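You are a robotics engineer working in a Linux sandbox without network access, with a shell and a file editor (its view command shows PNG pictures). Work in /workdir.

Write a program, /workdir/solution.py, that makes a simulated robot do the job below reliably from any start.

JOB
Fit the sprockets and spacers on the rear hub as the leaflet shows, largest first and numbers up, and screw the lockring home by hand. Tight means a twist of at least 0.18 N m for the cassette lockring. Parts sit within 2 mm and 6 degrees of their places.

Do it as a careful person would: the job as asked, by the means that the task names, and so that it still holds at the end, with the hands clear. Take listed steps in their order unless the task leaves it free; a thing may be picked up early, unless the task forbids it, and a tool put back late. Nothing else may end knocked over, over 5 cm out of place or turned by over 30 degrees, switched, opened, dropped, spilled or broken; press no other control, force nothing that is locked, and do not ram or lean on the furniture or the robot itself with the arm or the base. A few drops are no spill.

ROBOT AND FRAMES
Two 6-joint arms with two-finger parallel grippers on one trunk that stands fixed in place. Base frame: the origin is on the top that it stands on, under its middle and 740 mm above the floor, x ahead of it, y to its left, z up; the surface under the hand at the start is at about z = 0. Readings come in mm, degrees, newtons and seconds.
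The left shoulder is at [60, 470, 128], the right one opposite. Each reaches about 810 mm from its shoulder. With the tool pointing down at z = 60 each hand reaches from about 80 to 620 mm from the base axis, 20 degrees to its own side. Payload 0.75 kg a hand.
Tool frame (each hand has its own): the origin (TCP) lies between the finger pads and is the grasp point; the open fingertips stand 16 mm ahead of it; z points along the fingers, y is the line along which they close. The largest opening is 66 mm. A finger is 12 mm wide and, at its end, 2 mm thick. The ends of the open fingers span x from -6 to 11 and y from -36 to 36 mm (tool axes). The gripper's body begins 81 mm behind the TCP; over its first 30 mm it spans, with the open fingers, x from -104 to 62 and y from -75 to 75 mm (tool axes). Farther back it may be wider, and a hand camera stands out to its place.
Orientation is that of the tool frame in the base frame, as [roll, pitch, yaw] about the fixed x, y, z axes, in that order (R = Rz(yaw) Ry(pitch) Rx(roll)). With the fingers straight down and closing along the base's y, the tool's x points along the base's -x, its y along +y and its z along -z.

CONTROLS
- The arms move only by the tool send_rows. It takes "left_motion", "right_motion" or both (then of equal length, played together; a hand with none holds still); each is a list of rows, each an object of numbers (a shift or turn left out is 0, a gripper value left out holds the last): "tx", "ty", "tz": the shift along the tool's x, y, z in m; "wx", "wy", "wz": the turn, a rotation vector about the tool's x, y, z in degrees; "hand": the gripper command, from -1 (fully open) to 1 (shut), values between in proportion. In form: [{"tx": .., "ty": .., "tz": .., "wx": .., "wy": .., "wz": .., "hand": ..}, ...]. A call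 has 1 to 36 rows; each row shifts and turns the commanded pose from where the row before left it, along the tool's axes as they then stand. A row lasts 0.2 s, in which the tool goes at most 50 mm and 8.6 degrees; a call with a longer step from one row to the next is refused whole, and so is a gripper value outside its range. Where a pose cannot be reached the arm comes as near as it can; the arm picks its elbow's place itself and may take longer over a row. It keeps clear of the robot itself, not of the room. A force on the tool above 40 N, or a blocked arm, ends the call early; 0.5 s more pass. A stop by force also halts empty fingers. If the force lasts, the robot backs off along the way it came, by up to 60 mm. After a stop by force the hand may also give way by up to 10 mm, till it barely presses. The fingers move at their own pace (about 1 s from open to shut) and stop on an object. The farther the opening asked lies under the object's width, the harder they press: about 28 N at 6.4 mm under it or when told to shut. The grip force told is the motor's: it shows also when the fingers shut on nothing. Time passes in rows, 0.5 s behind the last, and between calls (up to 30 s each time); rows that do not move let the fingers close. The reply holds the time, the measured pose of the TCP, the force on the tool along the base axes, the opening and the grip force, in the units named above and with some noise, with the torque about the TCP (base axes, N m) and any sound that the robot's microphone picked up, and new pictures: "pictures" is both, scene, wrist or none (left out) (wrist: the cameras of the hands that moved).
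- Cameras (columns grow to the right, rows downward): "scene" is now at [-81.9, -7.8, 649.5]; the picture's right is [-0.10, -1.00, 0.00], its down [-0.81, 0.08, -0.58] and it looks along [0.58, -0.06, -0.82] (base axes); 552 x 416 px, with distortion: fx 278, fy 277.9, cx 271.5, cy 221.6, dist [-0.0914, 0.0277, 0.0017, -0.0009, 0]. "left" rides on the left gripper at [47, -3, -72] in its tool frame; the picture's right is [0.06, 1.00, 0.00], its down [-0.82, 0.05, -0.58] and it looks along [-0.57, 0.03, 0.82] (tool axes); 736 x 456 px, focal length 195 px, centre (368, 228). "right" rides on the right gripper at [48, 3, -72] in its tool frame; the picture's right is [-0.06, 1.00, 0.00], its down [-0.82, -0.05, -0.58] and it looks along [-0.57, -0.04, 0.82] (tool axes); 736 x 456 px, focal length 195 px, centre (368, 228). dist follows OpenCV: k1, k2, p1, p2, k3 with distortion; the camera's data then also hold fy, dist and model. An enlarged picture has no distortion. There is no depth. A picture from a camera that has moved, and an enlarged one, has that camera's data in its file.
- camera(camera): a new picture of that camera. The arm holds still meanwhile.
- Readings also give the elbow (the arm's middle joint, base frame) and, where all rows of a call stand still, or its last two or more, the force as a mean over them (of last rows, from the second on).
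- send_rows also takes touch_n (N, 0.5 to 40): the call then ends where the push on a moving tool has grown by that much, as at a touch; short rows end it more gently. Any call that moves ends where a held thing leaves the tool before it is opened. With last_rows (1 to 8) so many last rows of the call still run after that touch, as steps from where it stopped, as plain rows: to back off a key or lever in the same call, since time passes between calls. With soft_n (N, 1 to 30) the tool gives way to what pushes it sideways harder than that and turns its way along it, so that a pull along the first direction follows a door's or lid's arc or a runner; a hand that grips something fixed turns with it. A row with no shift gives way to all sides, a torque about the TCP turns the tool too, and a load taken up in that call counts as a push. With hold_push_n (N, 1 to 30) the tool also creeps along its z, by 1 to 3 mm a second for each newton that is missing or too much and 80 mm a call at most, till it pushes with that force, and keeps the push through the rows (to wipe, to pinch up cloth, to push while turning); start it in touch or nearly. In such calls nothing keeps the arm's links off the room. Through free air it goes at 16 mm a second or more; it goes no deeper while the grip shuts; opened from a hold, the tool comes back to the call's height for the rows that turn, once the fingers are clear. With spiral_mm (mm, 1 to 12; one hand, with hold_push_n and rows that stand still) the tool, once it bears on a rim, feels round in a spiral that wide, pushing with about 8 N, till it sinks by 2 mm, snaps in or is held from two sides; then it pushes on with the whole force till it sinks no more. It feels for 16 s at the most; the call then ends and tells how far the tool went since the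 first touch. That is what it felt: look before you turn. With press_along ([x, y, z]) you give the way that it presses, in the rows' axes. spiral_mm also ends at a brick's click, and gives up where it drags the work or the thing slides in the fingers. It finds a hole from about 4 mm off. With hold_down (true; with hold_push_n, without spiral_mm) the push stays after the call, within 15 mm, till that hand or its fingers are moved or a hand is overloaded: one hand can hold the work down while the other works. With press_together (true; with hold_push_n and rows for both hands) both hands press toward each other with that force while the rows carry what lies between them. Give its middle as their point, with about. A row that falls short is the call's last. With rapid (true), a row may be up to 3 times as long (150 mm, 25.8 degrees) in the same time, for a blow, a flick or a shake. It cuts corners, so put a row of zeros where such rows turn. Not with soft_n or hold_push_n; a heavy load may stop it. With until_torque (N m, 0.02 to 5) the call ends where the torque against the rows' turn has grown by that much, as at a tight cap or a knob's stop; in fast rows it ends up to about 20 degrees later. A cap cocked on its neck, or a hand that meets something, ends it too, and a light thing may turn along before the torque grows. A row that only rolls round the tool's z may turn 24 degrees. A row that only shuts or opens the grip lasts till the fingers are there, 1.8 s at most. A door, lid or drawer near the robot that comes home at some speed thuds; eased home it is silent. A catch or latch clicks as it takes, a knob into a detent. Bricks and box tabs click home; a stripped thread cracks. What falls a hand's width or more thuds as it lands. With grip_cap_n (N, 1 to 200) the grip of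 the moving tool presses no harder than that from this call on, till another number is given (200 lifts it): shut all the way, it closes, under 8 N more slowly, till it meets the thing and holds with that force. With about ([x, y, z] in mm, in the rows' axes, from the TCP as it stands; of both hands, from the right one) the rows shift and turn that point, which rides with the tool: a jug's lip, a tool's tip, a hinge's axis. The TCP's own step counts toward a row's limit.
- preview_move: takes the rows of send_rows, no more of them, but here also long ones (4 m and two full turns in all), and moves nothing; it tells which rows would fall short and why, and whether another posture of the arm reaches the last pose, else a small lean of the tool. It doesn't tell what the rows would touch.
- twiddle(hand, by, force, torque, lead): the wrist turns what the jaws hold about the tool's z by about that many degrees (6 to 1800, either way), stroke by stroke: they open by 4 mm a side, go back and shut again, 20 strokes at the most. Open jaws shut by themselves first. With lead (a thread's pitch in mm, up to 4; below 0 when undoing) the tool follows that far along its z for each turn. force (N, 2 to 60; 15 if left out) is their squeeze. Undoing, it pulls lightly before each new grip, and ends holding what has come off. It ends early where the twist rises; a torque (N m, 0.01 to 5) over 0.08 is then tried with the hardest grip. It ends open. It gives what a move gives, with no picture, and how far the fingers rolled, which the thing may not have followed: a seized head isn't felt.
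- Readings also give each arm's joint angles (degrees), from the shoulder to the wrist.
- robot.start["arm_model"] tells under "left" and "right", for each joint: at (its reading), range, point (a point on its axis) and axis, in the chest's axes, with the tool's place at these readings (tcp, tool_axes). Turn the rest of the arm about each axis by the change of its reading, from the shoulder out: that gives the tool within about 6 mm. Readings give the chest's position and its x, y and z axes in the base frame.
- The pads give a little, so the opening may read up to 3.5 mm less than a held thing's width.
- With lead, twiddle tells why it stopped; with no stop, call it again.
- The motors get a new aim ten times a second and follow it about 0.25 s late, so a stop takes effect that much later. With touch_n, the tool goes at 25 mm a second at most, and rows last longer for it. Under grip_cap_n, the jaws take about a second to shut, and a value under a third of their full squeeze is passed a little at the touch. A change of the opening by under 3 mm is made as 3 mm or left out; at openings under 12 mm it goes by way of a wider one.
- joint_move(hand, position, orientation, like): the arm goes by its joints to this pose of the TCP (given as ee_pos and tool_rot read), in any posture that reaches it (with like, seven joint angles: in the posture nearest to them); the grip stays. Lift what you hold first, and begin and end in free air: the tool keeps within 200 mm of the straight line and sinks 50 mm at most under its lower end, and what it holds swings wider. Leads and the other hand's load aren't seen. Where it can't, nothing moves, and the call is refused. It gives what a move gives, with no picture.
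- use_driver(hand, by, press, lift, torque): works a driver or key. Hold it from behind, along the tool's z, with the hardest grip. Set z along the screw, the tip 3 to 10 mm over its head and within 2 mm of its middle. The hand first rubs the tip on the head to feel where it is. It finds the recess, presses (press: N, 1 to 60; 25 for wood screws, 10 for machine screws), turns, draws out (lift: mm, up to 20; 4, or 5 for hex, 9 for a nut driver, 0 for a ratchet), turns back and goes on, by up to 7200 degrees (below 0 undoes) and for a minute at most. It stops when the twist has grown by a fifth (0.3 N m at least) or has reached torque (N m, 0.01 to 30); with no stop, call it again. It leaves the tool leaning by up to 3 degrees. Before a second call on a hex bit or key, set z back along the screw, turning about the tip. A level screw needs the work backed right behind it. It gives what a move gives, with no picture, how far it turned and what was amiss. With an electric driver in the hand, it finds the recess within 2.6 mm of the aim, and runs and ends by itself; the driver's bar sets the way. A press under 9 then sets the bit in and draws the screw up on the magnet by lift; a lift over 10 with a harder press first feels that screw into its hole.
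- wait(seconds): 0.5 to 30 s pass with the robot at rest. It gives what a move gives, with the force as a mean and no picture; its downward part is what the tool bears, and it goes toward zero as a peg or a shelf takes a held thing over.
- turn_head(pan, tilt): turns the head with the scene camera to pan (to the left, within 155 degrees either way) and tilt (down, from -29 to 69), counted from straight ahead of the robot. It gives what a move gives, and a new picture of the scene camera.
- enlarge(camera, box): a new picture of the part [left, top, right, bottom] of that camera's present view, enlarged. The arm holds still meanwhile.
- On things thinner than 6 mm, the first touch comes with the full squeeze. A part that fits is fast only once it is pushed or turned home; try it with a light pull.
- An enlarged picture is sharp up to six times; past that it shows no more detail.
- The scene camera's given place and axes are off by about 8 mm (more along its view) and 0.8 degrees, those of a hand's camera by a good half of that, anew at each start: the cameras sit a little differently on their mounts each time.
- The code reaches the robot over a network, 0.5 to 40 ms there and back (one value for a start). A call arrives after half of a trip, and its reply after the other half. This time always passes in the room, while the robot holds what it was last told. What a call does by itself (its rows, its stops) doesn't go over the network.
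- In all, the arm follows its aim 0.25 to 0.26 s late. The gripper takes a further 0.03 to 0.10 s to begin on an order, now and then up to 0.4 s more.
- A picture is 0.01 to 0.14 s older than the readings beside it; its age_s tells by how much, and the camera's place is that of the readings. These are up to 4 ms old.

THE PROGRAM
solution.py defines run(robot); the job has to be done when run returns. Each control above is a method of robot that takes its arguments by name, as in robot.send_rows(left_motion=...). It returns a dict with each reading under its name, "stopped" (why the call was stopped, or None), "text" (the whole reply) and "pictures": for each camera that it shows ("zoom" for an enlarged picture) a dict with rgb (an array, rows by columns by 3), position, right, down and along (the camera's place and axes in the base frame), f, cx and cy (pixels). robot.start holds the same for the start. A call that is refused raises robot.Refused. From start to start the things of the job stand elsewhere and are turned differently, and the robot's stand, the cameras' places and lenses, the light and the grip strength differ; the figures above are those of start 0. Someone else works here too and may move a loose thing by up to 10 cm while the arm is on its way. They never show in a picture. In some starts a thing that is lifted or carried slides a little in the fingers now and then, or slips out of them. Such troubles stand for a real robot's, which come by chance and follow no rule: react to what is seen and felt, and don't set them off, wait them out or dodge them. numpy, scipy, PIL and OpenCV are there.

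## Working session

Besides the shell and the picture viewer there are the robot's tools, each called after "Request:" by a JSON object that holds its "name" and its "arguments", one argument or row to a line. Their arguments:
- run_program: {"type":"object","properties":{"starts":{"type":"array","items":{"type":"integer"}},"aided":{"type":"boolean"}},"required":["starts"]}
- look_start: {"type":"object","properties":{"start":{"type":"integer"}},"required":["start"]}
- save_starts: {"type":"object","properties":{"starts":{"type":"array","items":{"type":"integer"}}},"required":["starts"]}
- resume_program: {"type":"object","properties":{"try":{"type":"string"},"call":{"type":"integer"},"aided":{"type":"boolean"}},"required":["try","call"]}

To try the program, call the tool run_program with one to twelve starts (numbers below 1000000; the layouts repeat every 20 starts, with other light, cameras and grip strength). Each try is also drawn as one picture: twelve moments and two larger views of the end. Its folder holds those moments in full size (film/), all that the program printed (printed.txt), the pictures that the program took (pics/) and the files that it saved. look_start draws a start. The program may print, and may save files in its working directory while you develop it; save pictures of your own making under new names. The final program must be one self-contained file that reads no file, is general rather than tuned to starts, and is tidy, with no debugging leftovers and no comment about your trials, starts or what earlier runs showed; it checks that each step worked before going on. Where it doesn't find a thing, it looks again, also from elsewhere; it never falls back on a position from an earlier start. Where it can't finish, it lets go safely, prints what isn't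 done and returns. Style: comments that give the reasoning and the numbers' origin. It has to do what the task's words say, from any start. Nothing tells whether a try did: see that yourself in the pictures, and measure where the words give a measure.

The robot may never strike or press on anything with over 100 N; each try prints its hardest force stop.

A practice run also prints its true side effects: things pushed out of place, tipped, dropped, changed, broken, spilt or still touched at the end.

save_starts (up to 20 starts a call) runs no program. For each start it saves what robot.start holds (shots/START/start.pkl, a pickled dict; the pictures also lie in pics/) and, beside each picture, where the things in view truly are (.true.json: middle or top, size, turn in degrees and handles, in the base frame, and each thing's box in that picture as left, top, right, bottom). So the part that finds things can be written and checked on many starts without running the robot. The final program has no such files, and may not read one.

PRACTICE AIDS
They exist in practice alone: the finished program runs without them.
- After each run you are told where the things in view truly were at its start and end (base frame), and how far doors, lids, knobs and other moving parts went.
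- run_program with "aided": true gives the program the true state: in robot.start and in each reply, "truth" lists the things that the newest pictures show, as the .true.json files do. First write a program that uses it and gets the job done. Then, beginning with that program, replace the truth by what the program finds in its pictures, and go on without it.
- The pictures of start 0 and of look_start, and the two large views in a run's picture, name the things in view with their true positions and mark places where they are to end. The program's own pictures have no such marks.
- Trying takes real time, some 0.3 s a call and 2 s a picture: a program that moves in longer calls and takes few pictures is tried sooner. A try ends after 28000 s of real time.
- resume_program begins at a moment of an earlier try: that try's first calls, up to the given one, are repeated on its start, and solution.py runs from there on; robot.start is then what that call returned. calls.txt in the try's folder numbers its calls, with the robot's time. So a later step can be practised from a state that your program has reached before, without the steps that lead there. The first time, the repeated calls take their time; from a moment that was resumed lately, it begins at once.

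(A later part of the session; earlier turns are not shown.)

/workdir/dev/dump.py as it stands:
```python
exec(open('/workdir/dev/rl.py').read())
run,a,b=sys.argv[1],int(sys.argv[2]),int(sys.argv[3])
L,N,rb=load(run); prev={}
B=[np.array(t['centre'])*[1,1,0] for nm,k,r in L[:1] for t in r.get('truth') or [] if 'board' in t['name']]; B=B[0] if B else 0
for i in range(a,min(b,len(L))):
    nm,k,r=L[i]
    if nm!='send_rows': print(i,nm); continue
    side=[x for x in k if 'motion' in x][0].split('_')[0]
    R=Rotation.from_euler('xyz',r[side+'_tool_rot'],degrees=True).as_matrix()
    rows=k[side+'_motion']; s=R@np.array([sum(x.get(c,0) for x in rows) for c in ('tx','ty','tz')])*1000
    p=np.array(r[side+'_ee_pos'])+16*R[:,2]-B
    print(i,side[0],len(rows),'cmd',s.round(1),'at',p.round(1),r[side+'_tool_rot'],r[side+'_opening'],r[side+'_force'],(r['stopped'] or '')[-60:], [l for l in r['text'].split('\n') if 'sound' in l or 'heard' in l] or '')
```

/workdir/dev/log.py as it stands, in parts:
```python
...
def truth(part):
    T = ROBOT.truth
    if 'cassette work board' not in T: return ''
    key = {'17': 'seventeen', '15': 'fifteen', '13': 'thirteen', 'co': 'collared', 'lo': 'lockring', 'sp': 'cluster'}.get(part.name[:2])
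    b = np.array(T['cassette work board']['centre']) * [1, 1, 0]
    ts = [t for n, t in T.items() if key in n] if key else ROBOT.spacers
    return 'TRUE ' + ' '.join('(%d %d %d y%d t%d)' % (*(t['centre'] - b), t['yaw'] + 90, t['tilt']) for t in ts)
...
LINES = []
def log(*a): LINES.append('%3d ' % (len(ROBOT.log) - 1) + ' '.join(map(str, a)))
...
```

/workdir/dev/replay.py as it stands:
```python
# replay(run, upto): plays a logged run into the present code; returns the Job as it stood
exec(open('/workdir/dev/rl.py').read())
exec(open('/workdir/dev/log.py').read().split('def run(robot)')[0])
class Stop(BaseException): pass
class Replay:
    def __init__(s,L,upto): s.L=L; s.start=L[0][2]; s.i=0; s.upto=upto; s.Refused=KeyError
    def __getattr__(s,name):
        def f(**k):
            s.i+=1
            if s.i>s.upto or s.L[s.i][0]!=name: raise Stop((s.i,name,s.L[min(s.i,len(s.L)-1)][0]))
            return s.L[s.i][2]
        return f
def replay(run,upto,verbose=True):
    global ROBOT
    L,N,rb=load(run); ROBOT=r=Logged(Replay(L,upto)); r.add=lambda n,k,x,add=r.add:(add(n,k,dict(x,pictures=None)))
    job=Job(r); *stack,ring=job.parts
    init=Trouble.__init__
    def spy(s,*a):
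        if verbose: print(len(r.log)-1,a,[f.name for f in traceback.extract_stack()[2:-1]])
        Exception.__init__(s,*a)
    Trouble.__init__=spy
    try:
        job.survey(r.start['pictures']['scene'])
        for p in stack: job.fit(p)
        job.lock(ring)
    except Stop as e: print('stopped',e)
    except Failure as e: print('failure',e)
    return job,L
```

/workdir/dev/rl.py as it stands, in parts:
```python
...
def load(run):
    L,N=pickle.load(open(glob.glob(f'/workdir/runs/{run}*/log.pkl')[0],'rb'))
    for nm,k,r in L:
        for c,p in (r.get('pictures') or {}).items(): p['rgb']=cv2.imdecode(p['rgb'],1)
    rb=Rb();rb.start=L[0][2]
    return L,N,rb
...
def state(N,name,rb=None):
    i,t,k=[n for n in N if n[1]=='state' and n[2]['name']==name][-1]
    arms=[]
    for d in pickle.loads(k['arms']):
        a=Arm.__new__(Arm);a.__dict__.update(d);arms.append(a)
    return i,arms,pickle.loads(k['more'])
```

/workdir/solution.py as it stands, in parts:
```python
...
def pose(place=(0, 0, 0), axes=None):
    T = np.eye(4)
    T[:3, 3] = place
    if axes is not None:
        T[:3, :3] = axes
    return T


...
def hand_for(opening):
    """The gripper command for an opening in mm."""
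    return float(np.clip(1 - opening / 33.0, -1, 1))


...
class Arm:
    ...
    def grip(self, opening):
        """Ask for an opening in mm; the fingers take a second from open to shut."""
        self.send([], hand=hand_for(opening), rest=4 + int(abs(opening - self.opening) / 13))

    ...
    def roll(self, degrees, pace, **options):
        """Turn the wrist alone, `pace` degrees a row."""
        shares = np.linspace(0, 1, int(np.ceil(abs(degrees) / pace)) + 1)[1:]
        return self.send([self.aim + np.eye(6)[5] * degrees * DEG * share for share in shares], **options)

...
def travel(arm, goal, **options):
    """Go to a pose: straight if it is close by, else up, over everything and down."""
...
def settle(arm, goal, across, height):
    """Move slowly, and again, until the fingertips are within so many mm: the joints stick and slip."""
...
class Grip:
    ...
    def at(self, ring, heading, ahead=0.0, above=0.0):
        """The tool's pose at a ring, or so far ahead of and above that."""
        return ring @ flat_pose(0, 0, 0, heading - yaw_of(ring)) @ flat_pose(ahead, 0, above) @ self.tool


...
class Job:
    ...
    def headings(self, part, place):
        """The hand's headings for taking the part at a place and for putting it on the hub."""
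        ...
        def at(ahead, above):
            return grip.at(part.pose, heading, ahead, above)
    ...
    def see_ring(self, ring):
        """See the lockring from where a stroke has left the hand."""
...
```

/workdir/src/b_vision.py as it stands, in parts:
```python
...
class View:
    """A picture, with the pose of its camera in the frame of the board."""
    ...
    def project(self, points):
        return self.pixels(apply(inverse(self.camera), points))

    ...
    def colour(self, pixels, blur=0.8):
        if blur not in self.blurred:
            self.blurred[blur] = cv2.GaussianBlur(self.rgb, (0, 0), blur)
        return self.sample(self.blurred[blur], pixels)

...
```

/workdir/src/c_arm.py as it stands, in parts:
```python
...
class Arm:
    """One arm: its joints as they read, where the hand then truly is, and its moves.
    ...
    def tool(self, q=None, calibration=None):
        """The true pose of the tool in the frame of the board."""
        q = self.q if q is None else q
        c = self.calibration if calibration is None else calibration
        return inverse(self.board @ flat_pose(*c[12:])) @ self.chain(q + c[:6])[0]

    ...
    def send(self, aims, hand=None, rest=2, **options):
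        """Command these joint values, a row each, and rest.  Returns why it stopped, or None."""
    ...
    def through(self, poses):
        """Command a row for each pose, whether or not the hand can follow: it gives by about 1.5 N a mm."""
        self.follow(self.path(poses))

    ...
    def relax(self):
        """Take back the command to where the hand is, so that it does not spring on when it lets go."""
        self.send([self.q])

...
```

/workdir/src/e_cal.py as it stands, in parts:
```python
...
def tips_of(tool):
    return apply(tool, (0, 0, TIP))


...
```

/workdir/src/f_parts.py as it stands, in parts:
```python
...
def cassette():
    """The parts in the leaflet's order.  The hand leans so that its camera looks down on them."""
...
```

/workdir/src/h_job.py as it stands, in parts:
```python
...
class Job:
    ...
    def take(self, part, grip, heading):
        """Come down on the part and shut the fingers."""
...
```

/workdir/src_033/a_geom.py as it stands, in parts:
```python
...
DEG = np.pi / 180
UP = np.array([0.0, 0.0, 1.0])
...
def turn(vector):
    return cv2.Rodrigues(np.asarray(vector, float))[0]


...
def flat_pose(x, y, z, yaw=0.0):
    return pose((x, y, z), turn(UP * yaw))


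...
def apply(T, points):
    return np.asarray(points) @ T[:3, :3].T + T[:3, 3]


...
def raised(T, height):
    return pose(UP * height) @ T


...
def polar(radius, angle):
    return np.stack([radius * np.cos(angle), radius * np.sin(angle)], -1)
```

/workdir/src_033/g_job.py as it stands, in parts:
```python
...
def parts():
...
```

View /tmp/a.png

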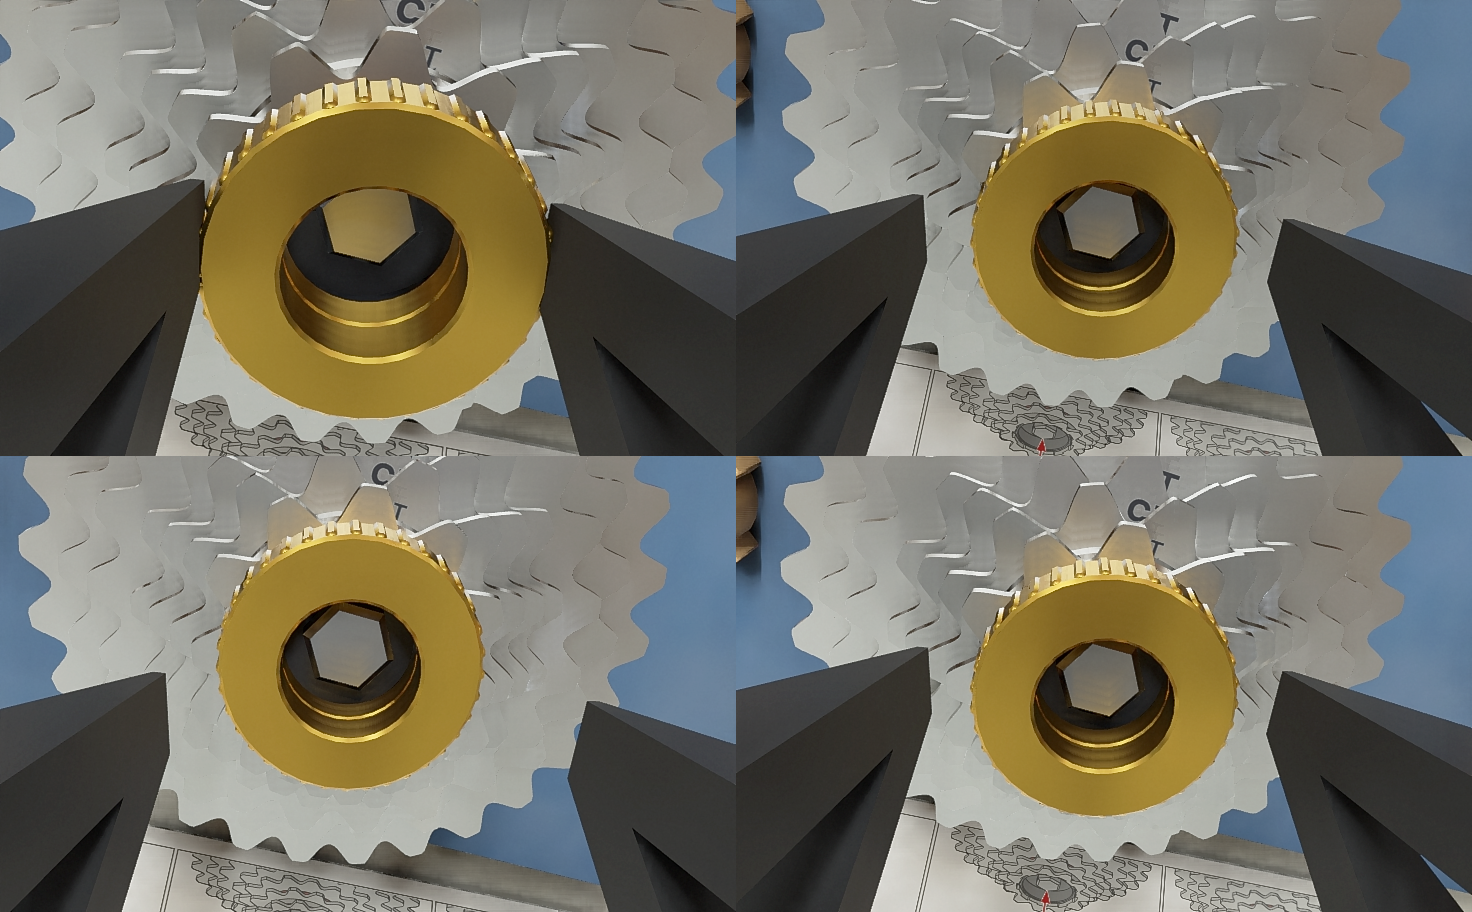

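```bash
cd /workdir && cp -r src /tmp/src039 && cat >> dev/log.py <<'P'
def snapshot(job):
    return pickle.dumps(dict(arms={s: {k: v for k, v in a.__dict__.items() if k not in ('robot', 'reply')} for s, a in job.arms.items()}, side=job.arm and job.arm.side,
                             poses=[p.pose for p in job.parts], hub=job.hub, board=job.board))
def restore(robot, blob):
    d = pickle.loads(blob); job = Job.__new__(Job); job.robot = robot; job.parts = cassette(); job.arms = {}
    for s, a in d['arms'].items():
        job.arms[s] = arm = Arm.__new__(Arm); arm.__dict__.update(a); arm.robot = robot; arm.take(robot.start)
    job.arm = job.arms.get(d['side']); job.hub, job.board = d['hub'], d['board']
    for p, T in zip(job.parts, d['poses']): p.pose = T
    return job
P
sed -i "s/.split('def run(robot)')\[0\])/.replace('def run(robot)','def run_(robot)'))/" dev/replay.py
cat > /tmp/t.py <<'P'
exec(open('/workdir/dev/replay.py').read())
job,L=replay(sys.argv[1],int(sys.argv[2]),False)
job.arm.aim=job.arm.q.copy()
open('/tmp/state.pkl','wb').write(snapshot(job))
# ribs
for i in (365,442,468,483):
    k=[k for j,t,k in pickle.load(open(glob.glob('/workdir/runs/039_start48/log.pkl')[0],'rb'))[1] if j==i and t=='fit' and k['tag']!='hub'][0]
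    v=View(L[i][2]['pictures']['zoom'],k['cam']); T=flat_pose(*k['pose'][:3,3]); e=v.camera[:3,3]-T[:3,3]; a0=np.arctan2(e[1],e[0])
    a=a0+np.linspace(-50,50,400)*DEG
    for z in (12.3,11.5,10.5):
        c=v.colour(v.project(apply(T,np.c_[polar(19.8,a),z+0*a]))).sum(-1); c=c-np.convolve(np.pad(c,24,'reflect'),np.ones(49)/49,'valid')
        P={n:np.mean(c*np.hanning(400)*np.exp(-1j*n*a)) for n in range(20,70)}; n=max(P,key=lambda n:abs(P[n]))
        print(i,z,n,'%.1f'%abs(P[n]),[(m,round(abs(P[m]),1),round(-np.angle(P[m])/m/DEG,1)) for m in (30,32,36)])
P
python3 /tmp/t.py 039_start48 441; sed -n '438,444p' runs/039_start48/calls.txt; python3 dev/dump.py 039_start48 437 443
```

```text
stopped (442, 'enlarge', 'enlarge')
365 12.3 36 14.6 [(30, np.float64(1.1), np.float64(1.9)), (32, np.float64(8.2), np.float64(3.7)), (36, np.float64(14.6), np.float64(-4.4))]
365 11.5 34 11.9 [(30, np.float64(2.0), np.float64(2.4)), (32, np.float64(8.8), np.float64(3.7)), (36, np.float64(9.8), np.float64(-4.0))]
365 10.5 33 14.5 [(30, np.float64(6.3), np.float64(2.2)), (32, np.float64(13.1), np.float64(3.8)), (36, np.float64(8.4), np.float64(-3.4))]
442 12.3 35 16.9 [(30, np.float64(3.0), np.float64(5.1)), (32, np.float64(10.5), np.float64(-4.7)), (36, np.float64(16.8), np.float64(-1.7))]
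442 11.5 34 12.2 [(30, np.float64(2.1), np.float64(4.5)), (32, np.float64(8.4), np.float64(-4.5)), (36, np.float64(10.8), np.float64(-1.3))]
442 10.5 34 13.7 [(30, np.float64(3.8), np.float64(4.3)), (32, np.float64(10.8), np.float64(-4.7)), (36, np.float64(9.5), np.float64(-1.2))]
468 12.3 69 8.4 [(30, np.float64(1.6), np.float64(4.3)), (32, np.float64(4.9), np.float64(-3.2)), (36, np.float64(7.4), np.float64(-0.4))]
468 11.5 33 9.6 [(30, np.float64(3.5), np.float64(-5.4)), (32, np.float64(8.3), np.float64(-3.1)), (36, np.float64(5.7), np.float64(-0.2))]
468 10.5 33 12.0 [(30, np.float64(6.7), np.float64(-5.3)), (32, np.float64(11.5), np.float64(-3.1)), (36, np.float64(3.8), np.float64(0.5))]
483 12.3 35 17.4 [(30, np.float64(1.9), np.float64(-2.1)), (32, np.float64(11.1), np.float64(0.3)), (36, np.float64(16.3), np.float64(2.8))]
483 11.5 34 14.7 [(30, np.float64(0.9), np.float64(-2.2)), (32, np.float64(9.7), np.float64(0.5)), (36, np.float64(12.2), np.float64(3.3))]
483 10.5 34 16.3 [(30, np.float64(2.5), np.float64(-1.8)), (32, np.float64(12.2), np.float64(0.5)), (36, np.float64(11.5), np.float64(3.5))]
438 783.4 s send_rows
439 784.9 s send_rows
440 786.0 s send_rows
441 788.5 s send_rows
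442 788.5 s enlarge
443 789.7 s send_rows
444 791.2 s send_rows
437 l 7 cmd [ 0.  0. -0.] at [ 29.1  -7.4 156.2] [177.7, -1.1, 33.0] 37.5 [0.7, -1.3, 1.9]  
438 l 3 cmd [ 0.3  0.2 -0. ] at [ 29.1  -7.4 156.2] [177.7, -1.1, 33.1] 37.5 [-0.4, 1.2, -2.1]  
439 l 4 cmd [0. 0. 0.] at [ 29.2  -7.3 156.1] [177.7, -1.1, 33.0] 50.4 [0.3, -0.7, 0.5]  
440 l 3 cmd [ 0.2 -0.4  9.9] at [ 29.1  -6.6 160.5] [177.9, -1.1, 33.1] 50.4 [-0.4, 1.8, -2.9]  
441 l 10 cmd [ 0.   0.1 -0. ] at [ 29.8  -8.4 163.4] [-178.1, 2.0, -169.4] 50.4 [3.0, -6.0, 1.9]  
442 enlarge
```

```bash
cd /workdir && cat > dev/x20.py <<'P'
def yaw():
    return [(t['name'][:6], t['centre'], t['yaw'], t['tilt'], t['foot_top_z']) for n, t in ROBOT.truth.items() if 'lockring' in n]
def regrip(job, ring, off=0):
    job.see_ring(ring); heading = job.headings(ring, job.hub)[1] + off * DEG
    ring.pose = flat_pose(*ring.pose[:3, 3])
    travel(job.arm, ring.grip.at(ring.pose, heading, 0, 6), hand=hand_for(50))
    settle(job.arm, ring.grip.at(ring.pose, heading), 1.0, 1.5); job.arm.grip(0)
def tighten(job, n):
    arm = job.arm
    arm.roll(-160, 5, until_torque=0.15); log('  turned', yaw(), arm.reply['left_moment'])
    for _ in range(n):
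        arm.roll(-4, 1, rest=3); log('  tight', yaw(), arm.reply['left_moment'])
def experiment(robot):
    job = restore(robot, base64.b64decode(STATE)); ring = job.parts[-1]; arm = job.arm
    regrip(job, ring, -60)
    log([(n[:8], t['centre'], t['yaw'], t['tilt'], t['foot_top_z']) for n, t in robot.truth.items()], robot.spacers)
    for back in (25, 60):
        for k in range(2): arm.roll(4, 1, rest=3); log('  back', yaw(), arm.reply['left_moment'])
        arm.roll(back - 8, 5); log('  back', yaw(), arm.reply['left_moment'])
        tighten(job, 3)
    for l in LINES: print(l)
P
cat > build.sh <<'P'
#!/bin/bash
# build.sh xN [state file]
cd /workdir; cat src/[a-z]_*.py dev/log.py dev/$1.py > solution.py
if [ -n "$2" ]; then echo "STATE = '$(base64 -w0 $2)'" >> solution.py; fi
python3 -m py_compile solution.py
P
./build.sh x20 /tmp/state.pkl
```

```text
(no output)
```

Request:
{"name": "resume_program", "arguments": {
  "try": "039_start48",
  "call": 441,
  "aided": true
}}

```text
start 48: the program ran to its end; ended at 828 s after 20 calls; force stops 0; side effects: cs lock is still touched; picture: runs/040_start48/film.png
truly, at the start (base frame, mm): sprocket cluster middle [285.0, 245.0, 54.0], turned -90.0 degrees; spacer ring middle [160.0, 295.0, 50.0], turned -90.0 degrees; seventeen-tooth sprocket middle [300.0, -145.0, 49.0], turned -90.0 degrees; spacer ring middle [160.0, 227.0, 50.0], turned -90.0 degrees; fifteen-tooth sprocket middle [175.0, -45.0, 49.0], turned -90.0 degrees; spacer ring middle [160.0, 159.0, 50.0], turned -90.0 degrees; thirteen-tooth sprocket middle [295.0, -40.0, 49.0], turned -90.0 degrees; collared sprocket middle [175.0, -140.0, 51.0], turned -90.0 degrees; cassette lockring middle [158.0, 70.0, 37.0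], turned -90.0 degrees; rear hub middle [270.0, 70.0, 92.0], turned -90.0 degrees; cassette work board middle [240.0, 70.0, 26.0], turned -90.0 degrees; cassette leaflet middle [501.0, 49.0, 133.0], turned -88.0 degrees
truly, at the end (base frame, mm): sprocket cluster middle [271.0, 71.0, 128.0], turned -90.0 degrees; spacer ring middle [271.0, 71.0, 145.0], turned -115.0 degrees; seventeen-tooth sprocket middle [271.0, 71.0, 138.0], turned -90.0 degrees; spacer ring middle [271.0, 71.0, 140.0], turned -108.0 degrees; fifteen-tooth sprocket middle [271.0, 71.0, 143.0], turned -90.0 degrees; spacer ring middle [271.0, 71.0, 135.0], turned -111.0 degrees; thirteen-tooth sprocket middle [271.0, 71.0, 147.0], turned -90.0 degrees; collared sprocket middle [271.0, 71.0, 151.0], turned -90.0 degrees; cassette lockring middle [271.0, 71.0, 155.0], turned 93.0 degrees; rear hub middle [271.0, 71.0, 92.0], turned -90.0 degrees; cassette work board middle [240.0, 71.0, 26.0], turned -90.0 degrees; cassette leaflet middle [501.0, 49.0, 133.0], turned -88.0 degrees; spares tin middle [560.0, -415.0, 28.0], turned -96.0 degrees
 1.58 153.00 | -0.0 0.0 -0.0] sh 0.60
  1  ring     [30.86 1.64 147.29 | -0.2 0.7 -0.0] sh 0.81
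  6 [('sprocket', [271.0, 72.0, 128.0], -90.0, 0, [122.0, 134.0]), ('spacer r', [271.0, 72.0, 135.0], -111.0, 0, [134.0, 137.0]), ('seventee', [270.0, 72.0, 138.0], -90.0, 0, [137.0, 139.0]), ('fifteen-', [270.0, 71.0, 143.0], -91.0, 0, [142.0, 143.0]), ('thirteen', [270.0, 71.0, 147.0], -91.0, 0, [146.0, 148.0]), ('collared', [270.0, 71.0, 151.0], -91.0, 0, [148.0, 153.0]), ('cassette', [271.0, 72.0, 155.0], 93.0, 0, [147.0, 162.0]), ('rear hub', [271.0, 72.0, 92.0], -90.0, 0, [30.0, 153.0]), ('cassette', [240.0, 71.0, 26.0], -90.0, 0, [0.0, 52.0]), ('cassette', [501.0, 49.0, 133.0], -88.0, 0, [0.0, 265.0]), ('spares t', [560.0, -415.0, 28.0], -96.0, 0, [0.0, 55.0])] [{'name': 'spacer ring', 'centre': [270.0, 71.0, 145.0], 'size': [42.0, 42.0, 3.0], 'yaw': -116.0, 'tilt': 0, 'foot_top_z': [143.0, 147.0]}, {'name': 'spacer ring', 'centre': [270.0, 71.0, 140.0], 'size': [42.0, 42.0, 3.0], 'yaw': -109.0, 'tilt': 0, 'foot_top_z': [139.0, 142.0]}, {'name': 'spacer ring', 'centre': [271.0, 72.0, 135.0], 'size': [42.0, 42.0, 3.0], 'yaw': -111.0, 'tilt': 0, 'foot_top_z': [134.0, 137.0]}]
  7   back [('casset', [271.0, 72.0, 155.0], 96.0, 0, [147.0, 162.0])] [-0.19, -0.06, -0.02]
  8   back [('casset', [271.0, 72.0, 155.0], 100.0, 0, [148.0, 162.0])] [-0.13, -0.03, -0.07]
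  9   back [('casset', [271.0, 71.0, 155.0], 117.0, 0, [148.0, 162.0])] [-0.11, -0.01, -0.05]
 10   turned [('casset', [271.0, 71.0, 155.0], 93.0, 0, [147.0, 162.0])] [-0.21, -0.03, -0.15]
 11   tight [('casset', [271.0, 71.0, 155.0], 93.0, 0, [147.0, 162.0])] [0.11, 0.0, 0.28]
 12   tight [('casset', [271.0, 71.0, 155.0], 93.0, 0, [147.0, 162.0])] [-0.04, -0.02, 0.28]
 13   tight [('casset', [271.0, 71.0, 155.0], 93.0, 0, [147.0, 162.0])] [-0.04, -0.05, 0.2]
 14   back [('casset', [271.0, 71.0, 155.0], 95.0, 0, [147.0, 162.0])] [-0.27, 0.14, -0.03]
 15   back [('casset', [271.0, 71.0, 155.0], 99.0, 0, [148.0, 162.0])] [-0.27, 0.08, -0.06]
 16   back [('casset', [271.0, 71.0, 155.0], 151.0, 0, [148.0, 162.0])] [0.11, -0.01, -0.06]
 17   turned [('casset', [271.0, 71.0, 155.0], 93.0, 0, [147.0, 162.0])] [-0.21, 0.04, -0.12]
 18   tight [('casset', [271.0, 71.0, 155.0], 93.0, 0, [147.0, 162.0])] [-0.04, -0.08, 0.32]
 19   tight [('casset', [271.0, 71.0, 155.0], 93.0, 0, [147.0, 162.0])] [0.08, -0.11, 0.39]
 20   tight [('casset', [271.0, 71.0, 155.0], 93.0, 0, [147.0, 162.0])] [0.22, 0.1, 0.49]
 20 DONE
```

```bash
cd /workdir && python3 - <<'P'
s=open('dev/x20.py').read()
s=s[:s.index('def experiment')]+'''
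def ang(): return yaw()[0][2]
def experiment(robot):
    job = restore(robot, base64.b64decode(STATE)); ring = job.parts[-1]; arm = job.arm
    regrip(job, ring, -30)
    base = arm.tool()
    def at(x, y, z, deg, a=0, b=0):
        c = tips_of(base); return pose(c + [x, y, z], turn([a * DEG, b * DEG, 0]) @ turn(UP * deg * DEG)) @ pose(-c) @ base
    for name, (x, y, z, a, b) in TRY:
        arm.through([at(0, 0, 0, d) for d in np.linspace(0, 20, 6)[1:]])
        arm.through([at(x * t, y * t, z * t, 20, a * t, b * t) for t in (.3, .6, 1)])
        arm.through([at(x, y, z, d, a, b) for d in np.linspace(20, -8, 12)[1:]])
        log(name, yaw(), arm.reply['left_moment'], arm.force, arm.opening)
        if ang() < 88: break
        arm.through([at(0, 0, 0, 0)] * 2)
        log('   ', yaw())
    for l in LINES: print(l)
TRY = [('down', (0, 0, -8, 0, 0)), ('up', (0, 0, 5, 0, 0)), ('+x', (4, 0, 0, 0, 0)), ('-x', (-4, 0, 0, 0, 0)), ('+y', (0, 4, 0, 0, 0)), ('-y', (0, -4, 0, 0, 0)),
       ('a+', (0, 0, 0, 3, 0)), ('a-', (0, 0, 0, -3, 0)), ('b+', (0, 0, 0, 0, 3)), ('b-', (0, 0, 0, 0, -3))]
'''
open('dev/x20.py','w').write(s)
P
./build.sh x20 /tmp/state.pkl
```

```text
(no output)
```

Request:
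{"name": "resume_program", "arguments": {
  "try": "039_start48",
  "call": 441,
  "aided": true
}}

```text
start 48: the program ran to its end; ended at 804 s after 9 calls; force stops 0; side effects: cs lock is still touched; picture: runs/041_start48/film.png
truly, at the start (base frame, mm): sprocket cluster middle [285.0, 245.0, 54.0], turned -90.0 degrees; spacer ring middle [160.0, 295.0, 50.0], turned -90.0 degrees; seventeen-tooth sprocket middle [300.0, -145.0, 49.0], turned -90.0 degrees; spacer ring middle [160.0, 227.0, 50.0], turned -90.0 degrees; fifteen-tooth sprocket middle [175.0, -45.0, 49.0], turned -90.0 degrees; spacer ring middle [160.0, 159.0, 50.0], turned -90.0 degrees; thirteen-tooth sprocket middle [295.0, -40.0, 49.0], turned -90.0 degrees; collared sprocket middle [175.0, -140.0, 51.0], turned -90.0 degrees; cassette lockring middle [158.0, 70.0, 37.0], turned -90.0 degrees; rear hub middle [270.0, 70.0, 92.0], turned -90.0 degrees; cassette work board middle [240.0, 70.0, 26.0], turned -90.0 degrees; cassette leaflet middle [501.0, 49.0, 133.0], turned -88.0 degrees
truly, at the end (base frame, mm): sprocket cluster middle [271.0, 72.0, 128.0], turned -90.0 degrees; spacer ring middle [270.0, 71.0, 145.0], turned -116.0 degrees; seventeen-tooth sprocket middle [270.0, 72.0, 138.0], turned -90.0 degrees; fifteen-tooth sprocket middle [270.0, 71.0, 143.0], turned -91.0 degrees; thirteen-tooth sprocket middle [270.0, 71.0, 148.0], turned -90.0 degrees; collared sprocket middle [270.0, 71.0, 151.0], turned -91.0 degrees; cassette lockring middle [271.0, 71.0, 155.0], turned 87.0 degrees; rear hub middle [271.0, 71.0, 92.0], turned -90.0 degrees; cassette work board middle [240.0, 71.0, 26.0], turned -90.0 degrees; cassette leaflet middle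 [501.0, 49.0, 133.0], turned -88.0 degrees; spares tin middle [560.0, -415.0, 28.0], turned -96.0 degrees
  1  hub      [30.73 1.58 153.00 | -0.0 0.0 -0.0] sh 0.59
  1  ring     [30.87 1.64 147.28 | -0.2 0.7 -0.0] sh 0.82
  9 down [('casset', [271.0, 71.0, 155.0], 87.0, 0, [147.0, 162.0])] [-0.08, -0.11, 0.13] [-3.4  6.6  4.9] 37.8
  9 DONE
```

```bash
cd /workdir && sed -i "s/        if ang() < 88: break//; s/^TRY = .*/TRY = [('none', (0, 0, 0, 0, 0)), ('up', (0, 0, 4, 0, 0)), ('none', (0, 0, 0, 0, 0)), ('down', (0, 0, -4, 0, 0)), ('none', (0, 0, 0, 0, 0)),('down', (0, 0, -8, 0, 0)), ('none', (0, 0, 0, 0, 0)),/" dev/x20.py && ./build.sh x20 /tmp/state.pkl
```

```text
(no output)
```

Request:
{"name": "resume_program", "arguments": {
  "try": "039_start48",
  "call": 441,
  "aided": true
}}

```text
start 48: the program ran to its end; ended at 886 s after 51 calls; force stops 0; side effects: cs lock is still touched; picture: runs/042_start48/film.png
truly, at the start (base frame, mm): sprocket cluster middle [285.0, 245.0, 54.0], turned -90.0 degrees; spacer ring middle [160.0, 295.0, 50.0], turned -90.0 degrees; seventeen-tooth sprocket middle [300.0, -145.0, 49.0], turned -90.0 degrees; spacer ring middle [160.0, 227.0, 50.0], turned -90.0 degrees; fifteen-tooth sprocket middle [175.0, -45.0, 49.0], turned -90.0 degrees; spacer ring middle [160.0, 159.0, 50.0], turned -90.0 degrees; thirteen-tooth sprocket middle [295.0, -40.0, 49.0], turned -90.0 degrees; collared sprocket middle [175.0, -140.0, 51.0], turned -90.0 degrees; cassette lockring middle [158.0, 70.0, 37.0], turned -90.0 degrees; rear hub middle [270.0, 70.0, 92.0], turned -90.0 degrees; cassette work board middle [240.0, 70.0, 26.0], turned -90.0 degrees; cassette leaflet middle [501.0, 49.0, 133.0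], turned -88.0 degrees
truly, at the end (base frame, mm): sprocket cluster middle [271.0, 72.0, 128.0], turned -90.0 degrees; spacer ring middle [270.0, 71.0, 145.0], turned -116.0 degrees; seventeen-tooth sprocket middle [271.0, 72.0, 138.0], turned -90.0 degrees; fifteen-tooth sprocket middle [270.0, 71.0, 143.0], turned -91.0 degrees; thirteen-tooth sprocket middle [271.0, 71.0, 148.0], turned -91.0 degrees; collared sprocket middle [270.0, 72.0, 151.0], turned -91.0 degrees; cassette lockring middle [271.0, 71.0, 155.0], turned 101.0 degrees; rear hub middle [271.0, 71.0, 92.0], turned -90.0 degrees; cassette work board middle [240.0, 71.0, 26.0], turned -90.0 degrees; cassette leaflet middle [501.0, 49.0, 133.0], turned -88.0 degrees; spares tin middle [560.0, -415.0, 28.0], turned -96.0 degrees
  1  hub      [30.73 1.58 153.00 | -0.0 0.0 -0.0] sh 0.59
  1  ring     [30.87 1.64 147.28 | -0.2 0.7 -0.0] sh 0.82
 10 none [('casset', [271.0, 72.0, 155.0], 93.0, 0, [147.0, 162.0])] [0.18, -0.01, 0.35] [ 2.1 -6.1  3.3] 37.8
 11     [('casset', [271.0, 72.0, 155.0], 96.0, 0, [148.0, 162.0])]
 14 up [('casset', [271.0, 72.0, 155.0], 89.0, 0, [148.0, 162.0])] [-0.15, -0.16, 0.11] [ -1.1   1.6 -13.3] 37.8
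 15     [('casset', [271.0, 72.0, 155.0], 96.0, 0, [147.0, 162.0])]
 18 none [('casset', [271.0, 72.0, 155.0], 89.0, 0, [147.0, 162.0])] [-0.21, 0.02, 0.1] [ 0.6 -1.1  0.5] 37.8
 19     [('casset', [271.0, 72.0, 155.0], 96.0, 0, [147.0, 162.0])]
 22 down [('casset', [271.0, 72.0, 155.0], 89.0, 0, [147.0, 162.0])] [0.17, 0.01, 0.15] [-1.6  1.7  9.8] 37.8
 23     [('casset', [271.0, 72.0, 155.0], 95.0, 0, [147.0, 162.0])]
 26 none [('casset', [271.0, 72.0, 155.0], 89.0, 0, [147.0, 162.0])] [0.17, 0.01, 0.13] [ 1.8 -3.3  0.8] 37.8
 27     [('casset', [271.0, 72.0, 155.0], 95.0, 0, [147.0, 162.0])]
 30 down [('casset', [271.0, 72.0, 155.0], 89.0, 0, [147.0, 162.0])] [-0.04, -0.05, 0.09] [-3.   6.3 11.5] 37.8
 31     [('casset', [271.0, 72.0, 155.0], 95.0, 0, [147.0, 162.0])]
 34 none [('casset', [271.0, 72.0, 155.0], 89.0, 0, [147.0, 162.0])] [-0.11, -0.24, 0.1] [-1.   1.4 -9.7] 37.8
 35     [('casset', [271.0, 72.0, 155.0], 95.0, 0, [148.0, 162.0])]
 38 a+ [('casset', [271.0, 72.0, 155.0], 88.0, 0, [147.0, 162.0])] [0.04, 0.11, 0.11] [-1.   2.1  0.7] 37.8
 39     [('casset', [271.0, 72.0, 155.0], 94.0, 0, [147.0, 162.0])]
 42 a- [('casset', [271.0, 72.0, 155.0], 96.0, 0, [148.0, 162.0])] [-0.05, -0.1, 0.08] [ 0.4 -1.4 -6. ] 37.8
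 43     [('casset', [271.0, 72.0, 155.0], 102.0, 0, [148.0, 162.0])]
 46 b+ [('casset', [271.0, 72.0, 155.0], 95.0, 0, [148.0, 162.0])] [-0.04, -0.2, 0.07] [-2.2  3.7 -9.6] 37.5
 47     [('casset', [271.0, 72.0, 155.0], 101.0, 0, [148.0, 162.0])]
 50 b- [('casset', [271.0, 71.0, 155.0], 95.0, 0, [147.0, 162.0])] [-0.13, 0.25, 0.06] [ 2.  -3.5 -3.4] 37.5
 51     [('casset', [271.0, 71.0, 155.0], 101.0, 0, [148.0, 162.0])]
 51 DONE
```

```bash
cd /workdir && python3 - <<'P'
s=open('dev/x20.py').read()
s=s[:s.index('def ang')]+'''
def experiment(robot):
    job = restore(robot, base64.b64decode(STATE)); ring = job.parts[-1]; arm = job.arm
    regrip(job, ring, -30)
    def show(t): log(t, '%.1f %.1f' % (arm.q[5] / DEG, (arm.aim[5] - arm.q[5]) / DEG), yaw()[0][2], arm.reply['left_moment'], arm.force, arm.opening)
    arm.roll(20, 5); show('back')
    arm.through([raised(arm.tool(), -z) for z in (3, 6, 8)]); show('down')
    for k in range(3):
        arm.roll(-100, 5, until_torque=0.15); show('turned')
        for _ in range(6):
            arm.roll(-4, 1, rest=3); show(' tight')
            if arm.reply['left_moment'][2] > .35: break
        if k < 2:
            for _ in range(5): arm.roll(2, 1, rest=3); show(' undo')
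        else:
            arm.relax(); show('relax'); arm.roll(20, 1, until_torque=0.15); show('undo until'); arm.send([], rest=3); show('rest')
    for l in LINES: print(l)
'''
open('dev/x20.py','w').write(s)
P
./build.sh x20 /tmp/state.pkl
```

```text
(no output)
```

Request:
{"name": "resume_program", "arguments": {
  "try": "039_start48",
  "call": 441,
  "aided": true
}}

```text
start 48: the program ran to its end; ended at 850 s after 36 calls; force stops 0; side effects: cs lock is still touched; picture: runs/043_start48/film.png
truly, at the start (base frame, mm): sprocket cluster middle [285.0, 245.0, 54.0], turned -90.0 degrees; spacer ring middle [160.0, 295.0, 50.0], turned -90.0 degrees; seventeen-tooth sprocket middle [300.0, -145.0, 49.0], turned -90.0 degrees; spacer ring middle [160.0, 227.0, 50.0], turned -90.0 degrees; fifteen-tooth sprocket middle [175.0, -45.0, 49.0], turned -90.0 degrees; spacer ring middle [160.0, 159.0, 50.0], turned -90.0 degrees; thirteen-tooth sprocket middle [295.0, -40.0, 49.0], turned -90.0 degrees; collared sprocket middle [175.0, -140.0, 51.0], turned -90.0 degrees; cassette lockring middle [158.0, 70.0, 37.0], turned -90.0 degrees; rear hub middle [270.0, 70.0, 92.0], turned -90.0 degrees; cassette work board middle [240.0, 70.0, 26.0], turned -90.0 degrees; cassette leaflet middle [501.0, 49.0, 133.0], turned -88.0 degrees
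truly, at the end (base frame, mm): sprocket cluster middle [271.0, 72.0, 128.0], turned -90.0 degrees; seventeen-tooth sprocket middle [271.0, 72.0, 138.0], turned -90.0 degrees; fifteen-tooth sprocket middle [270.0, 71.0, 143.0], turned -90.0 degrees; thirteen-tooth sprocket middle [270.0, 71.0, 148.0], turned -90.0 degrees; collared sprocket middle [270.0, 71.0, 151.0], turned -90.0 degrees; cassette lockring middle [271.0, 71.0, 155.0], turned 89.0 degrees; rear hub middle [271.0, 71.0, 92.0], turned -90.0 degrees; cassette work board middle [240.0, 71.0, 26.0], turned -90.0 degrees; cassette leaflet middle [501.0, 49.0, 133.0], turned -88.0 degrees; spares tin middle [560.0, -415.0, 28.0], turned -96.0 degrees
  1  hub      [30.73 1.58 153.00 | -0.0 0.0 -0.0] sh 0.59
  1  ring     [30.87 1.64 147.28 | -0.2 0.7 -0.0] sh 0.82
  8 back 63.5 0.5 112.0 [0.28, 0.04, -0.05] [ 0.7 -3.   6.6] 37.8
  9 down 63.4 0.1 113.0 [0.23, 0.22, -0.03] [ 0.6  0.  14.2] 37.8
 10 turned 60.1 0.0 111.0 [0.1, 0.1, -0.23] [-0.6  1.  -0.6] 37.8
 11  tight 59.6 -3.5 111.0 [0.04, -0.01, 0.26] [-0.1 -1.   1.5] 37.8
 12  tight 56.1 -4.1 108.0 [0.0, -0.11, 0.31] [-2.5  3.  -0.7] 37.8
 13  tight 51.0 -3.0 105.0 [-0.05, -0.12, 0.2] [-1.4  0.8 -0.6] 37.8
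 14  tight 48.7 -4.7 104.0 [0.14, 0.13, 0.42] [-1.3 -1.7  3.8] 37.8
 15  undo 48.7 -2.7 104.0 [-0.02, -0.06, 0.2] [-2.   1.5 -0.8] 37.8
 16  undo 48.7 -0.7 104.0 [0.03, 0.09, -0.12] [-0.9  0.3  0.9] 37.8
 17  undo 50.5 -0.5 104.0 [0.29, 0.15, -0.17] [ 1.2 -1.8  4.8] 37.8
 18  undo 52.3 -0.2 104.0 [0.24, 0.17, -0.22] [ 1.3 -0.3  3.4] 37.8
 19  undo 53.0 1.1 104.0 [0.41, 0.03, -0.39] [ 1.9 -2.7  2.7] 37.8
 20 turned 50.8 0.0 104.0 [0.06, 0.19, -0.25] [ 0.8 -0.3  1.2] 37.8
 21  tight 50.4 -3.6 104.0 [-0.14, -0.12, 0.33] [-3.1  4.3 -4.3] 37.8
 22  tight 45.0 -2.2 99.0 [-0.19, -0.04, 0.08] [-2.7  3.8 -1.5] 37.8
 23  tight 41.0 -2.2 95.0 [-0.22, -0.04, 0.07] [-3.3  5.  -4.1] 37.8
 24  tight 36.8 -2.0 91.0 [-0.11, -0.09, 0.12] [-2.5  4.  -3.5] 37.8
 25  tight 32.9 -2.1 87.0 [0.25, 0.03, 0.09] [ 0.2 -2.   2.9] 37.8
 26  tight 29.2 -2.4 84.0 [-0.07, -0.21, 0.12] [-2.7  4.3 -4.8] 37.8
 27  undo 29.3 -0.5 84.0 [0.25, 0.05, -0.13] [ 1.6 -0.5  0.5] 37.8
 28  undo 31.1 -0.3 85.0 [0.23, 0.12, -0.14] [-0.7 -0.5  3.8] 37.8
 29  undo 33.2 -0.4 87.0 [0.09, 0.2, -0.1] [-0.4  0.3  3. ] 37.8
 30  undo 35.3 -0.5 89.0 [0.04, 0.13, -0.13] [-0.2  0.2  0.3] 37.8
 31  undo 37.4 -0.6 91.0 [0.12, 0.21, -0.08] [ 1.9 -2.7  3.7] 37.8
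 32 turned 17.5 0.0 71.0 [-0.14, 0.11, -0.21] [1.2 1.2 3.7] 37.8
 33  tight 16.9 -3.4 71.0 [0.04, -0.03, 0.36] [ 0.8 -1.4 -1. ] 37.8
 34 relax 17.0 -0.2 71.0 [-0.24, 0.07, -0.16] [ 0.2  1.6 -1.6] 37.8
 35 undo until 37.3 -0.4 89.0 [-0.32, 0.08, -0.11] [-1.5  3.8 -2.2] 37.8
 36 rest 37.4 -0.6 89.0 [-0.34, 0.07, -0.09] [-0.9  4.  -1.4] 37.8
 36 DONE
```

```bash
cd /workdir && cat > /tmp/t.py <<'P'
import pickle,glob,re
for d in sorted(glob.glob('/workdir/runs/039*')):
    L,N=pickle.load(open(d+'/log.pkl','rb')); out=''
    for l in open(d+'/lines.txt'):
        if '== ' in l: out+=' |'+l.split()[2][:2]
        if 'attempt' in l: out+=':'
        if ' press ' in l:
            i=int(l.split()[0]); side=[x for x in L[i][1] if 'motion' in x][0].split('_')[0]
            out+=' %.0f'%L[i][2][side+'_force'][2]
    print(d[-7:],out)
P
python3 /tmp/t.py
```

```text
start22  |sp: 2 -1 1 2 0 0 -4 |fi: 5 -1 2 |17: 4 1 -1 |se: 5 0 3 |15: 7 -1 -4 |th: 6 3 3 3 4 |13: 5 3 1 |co: 7 0 0 2 2 1 3 |lo
start23  |sp: 2 7 1 3 10 |fi: 4 0 1 |17: 8 3 2 3 4 5: 3 2 1 -1 |se: 5 1 1 |15: 6 -1 -2 |th: 5 3 6 |13: 9 3 3 3 1 2 4: 2 0 -1 0 |co: 8 3 2 3 4 -1 0: 4 1 0 1 1 1 3 2 |lo
start24  |sp: 6 4 5 2 1 1 5 |fi: 10 1 2 |17: 6 5 5 -0 -0
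start26  |sp: 2 0 0 -0 -1 -4 -2 |fi: 5 2 2 |17: 7 -2 -1 -3 -3 -2 |se: 3 3 |15: 1 1 1 1 1 -2 -3
start29  |sp: 3 1 2 1 0 1 -3 |fi: 5 -2 -1 |17: 7 2 2 -2 |se: 5 -1 1 |15: 7 -1 0 |th: 6 3 |13: 5 0 -1 |co: 4 1 -1 -2 1 |lo
start35  |sp: 4 0 0 |fi: 10 -1 -0 |17: 6 4 3 1 -1 |se: 3 -1 -0 |15: 6 4 4 5 -1 -2 |th: 3 -2 0 |13: 9 4 4 5 2 1 |co: 5 2 0 2 1 -1 1: 3 1 3 -1 0 -1 -2 -1 |lo
start41  |sp: 1 2 -1 -0 -1 |fi: 6 -0 0 |17: 7 -0 2 |se: 6 -1 1 |15: 10 3 -0 -1 |th: 4 0 6 |13: 8 4 0 3 |co: 7 -1 -0 1 -1 -1 -1 |lo
start48  |sp: 6 2 -1 0 |fi: 5 -0 0 |17: 5 -1 -1 |se: 3 -0 4 |15: 10 -2 -3 |th: 3 3 2 0 1 3 6 |13: 7 -1 1 |co: 11 4 4 4 4 4 7 5: 6 2 1 3 2 2 1 1: 3 -1 1 -1 0 -1 8 1: 0 -2 -2 -1 1 -2 -3 -2: 4 -1 -1 0 -0 0 -3 0 10 2 2: 6 -2 -1 -3 -2 -2 2 -1 |lo
```

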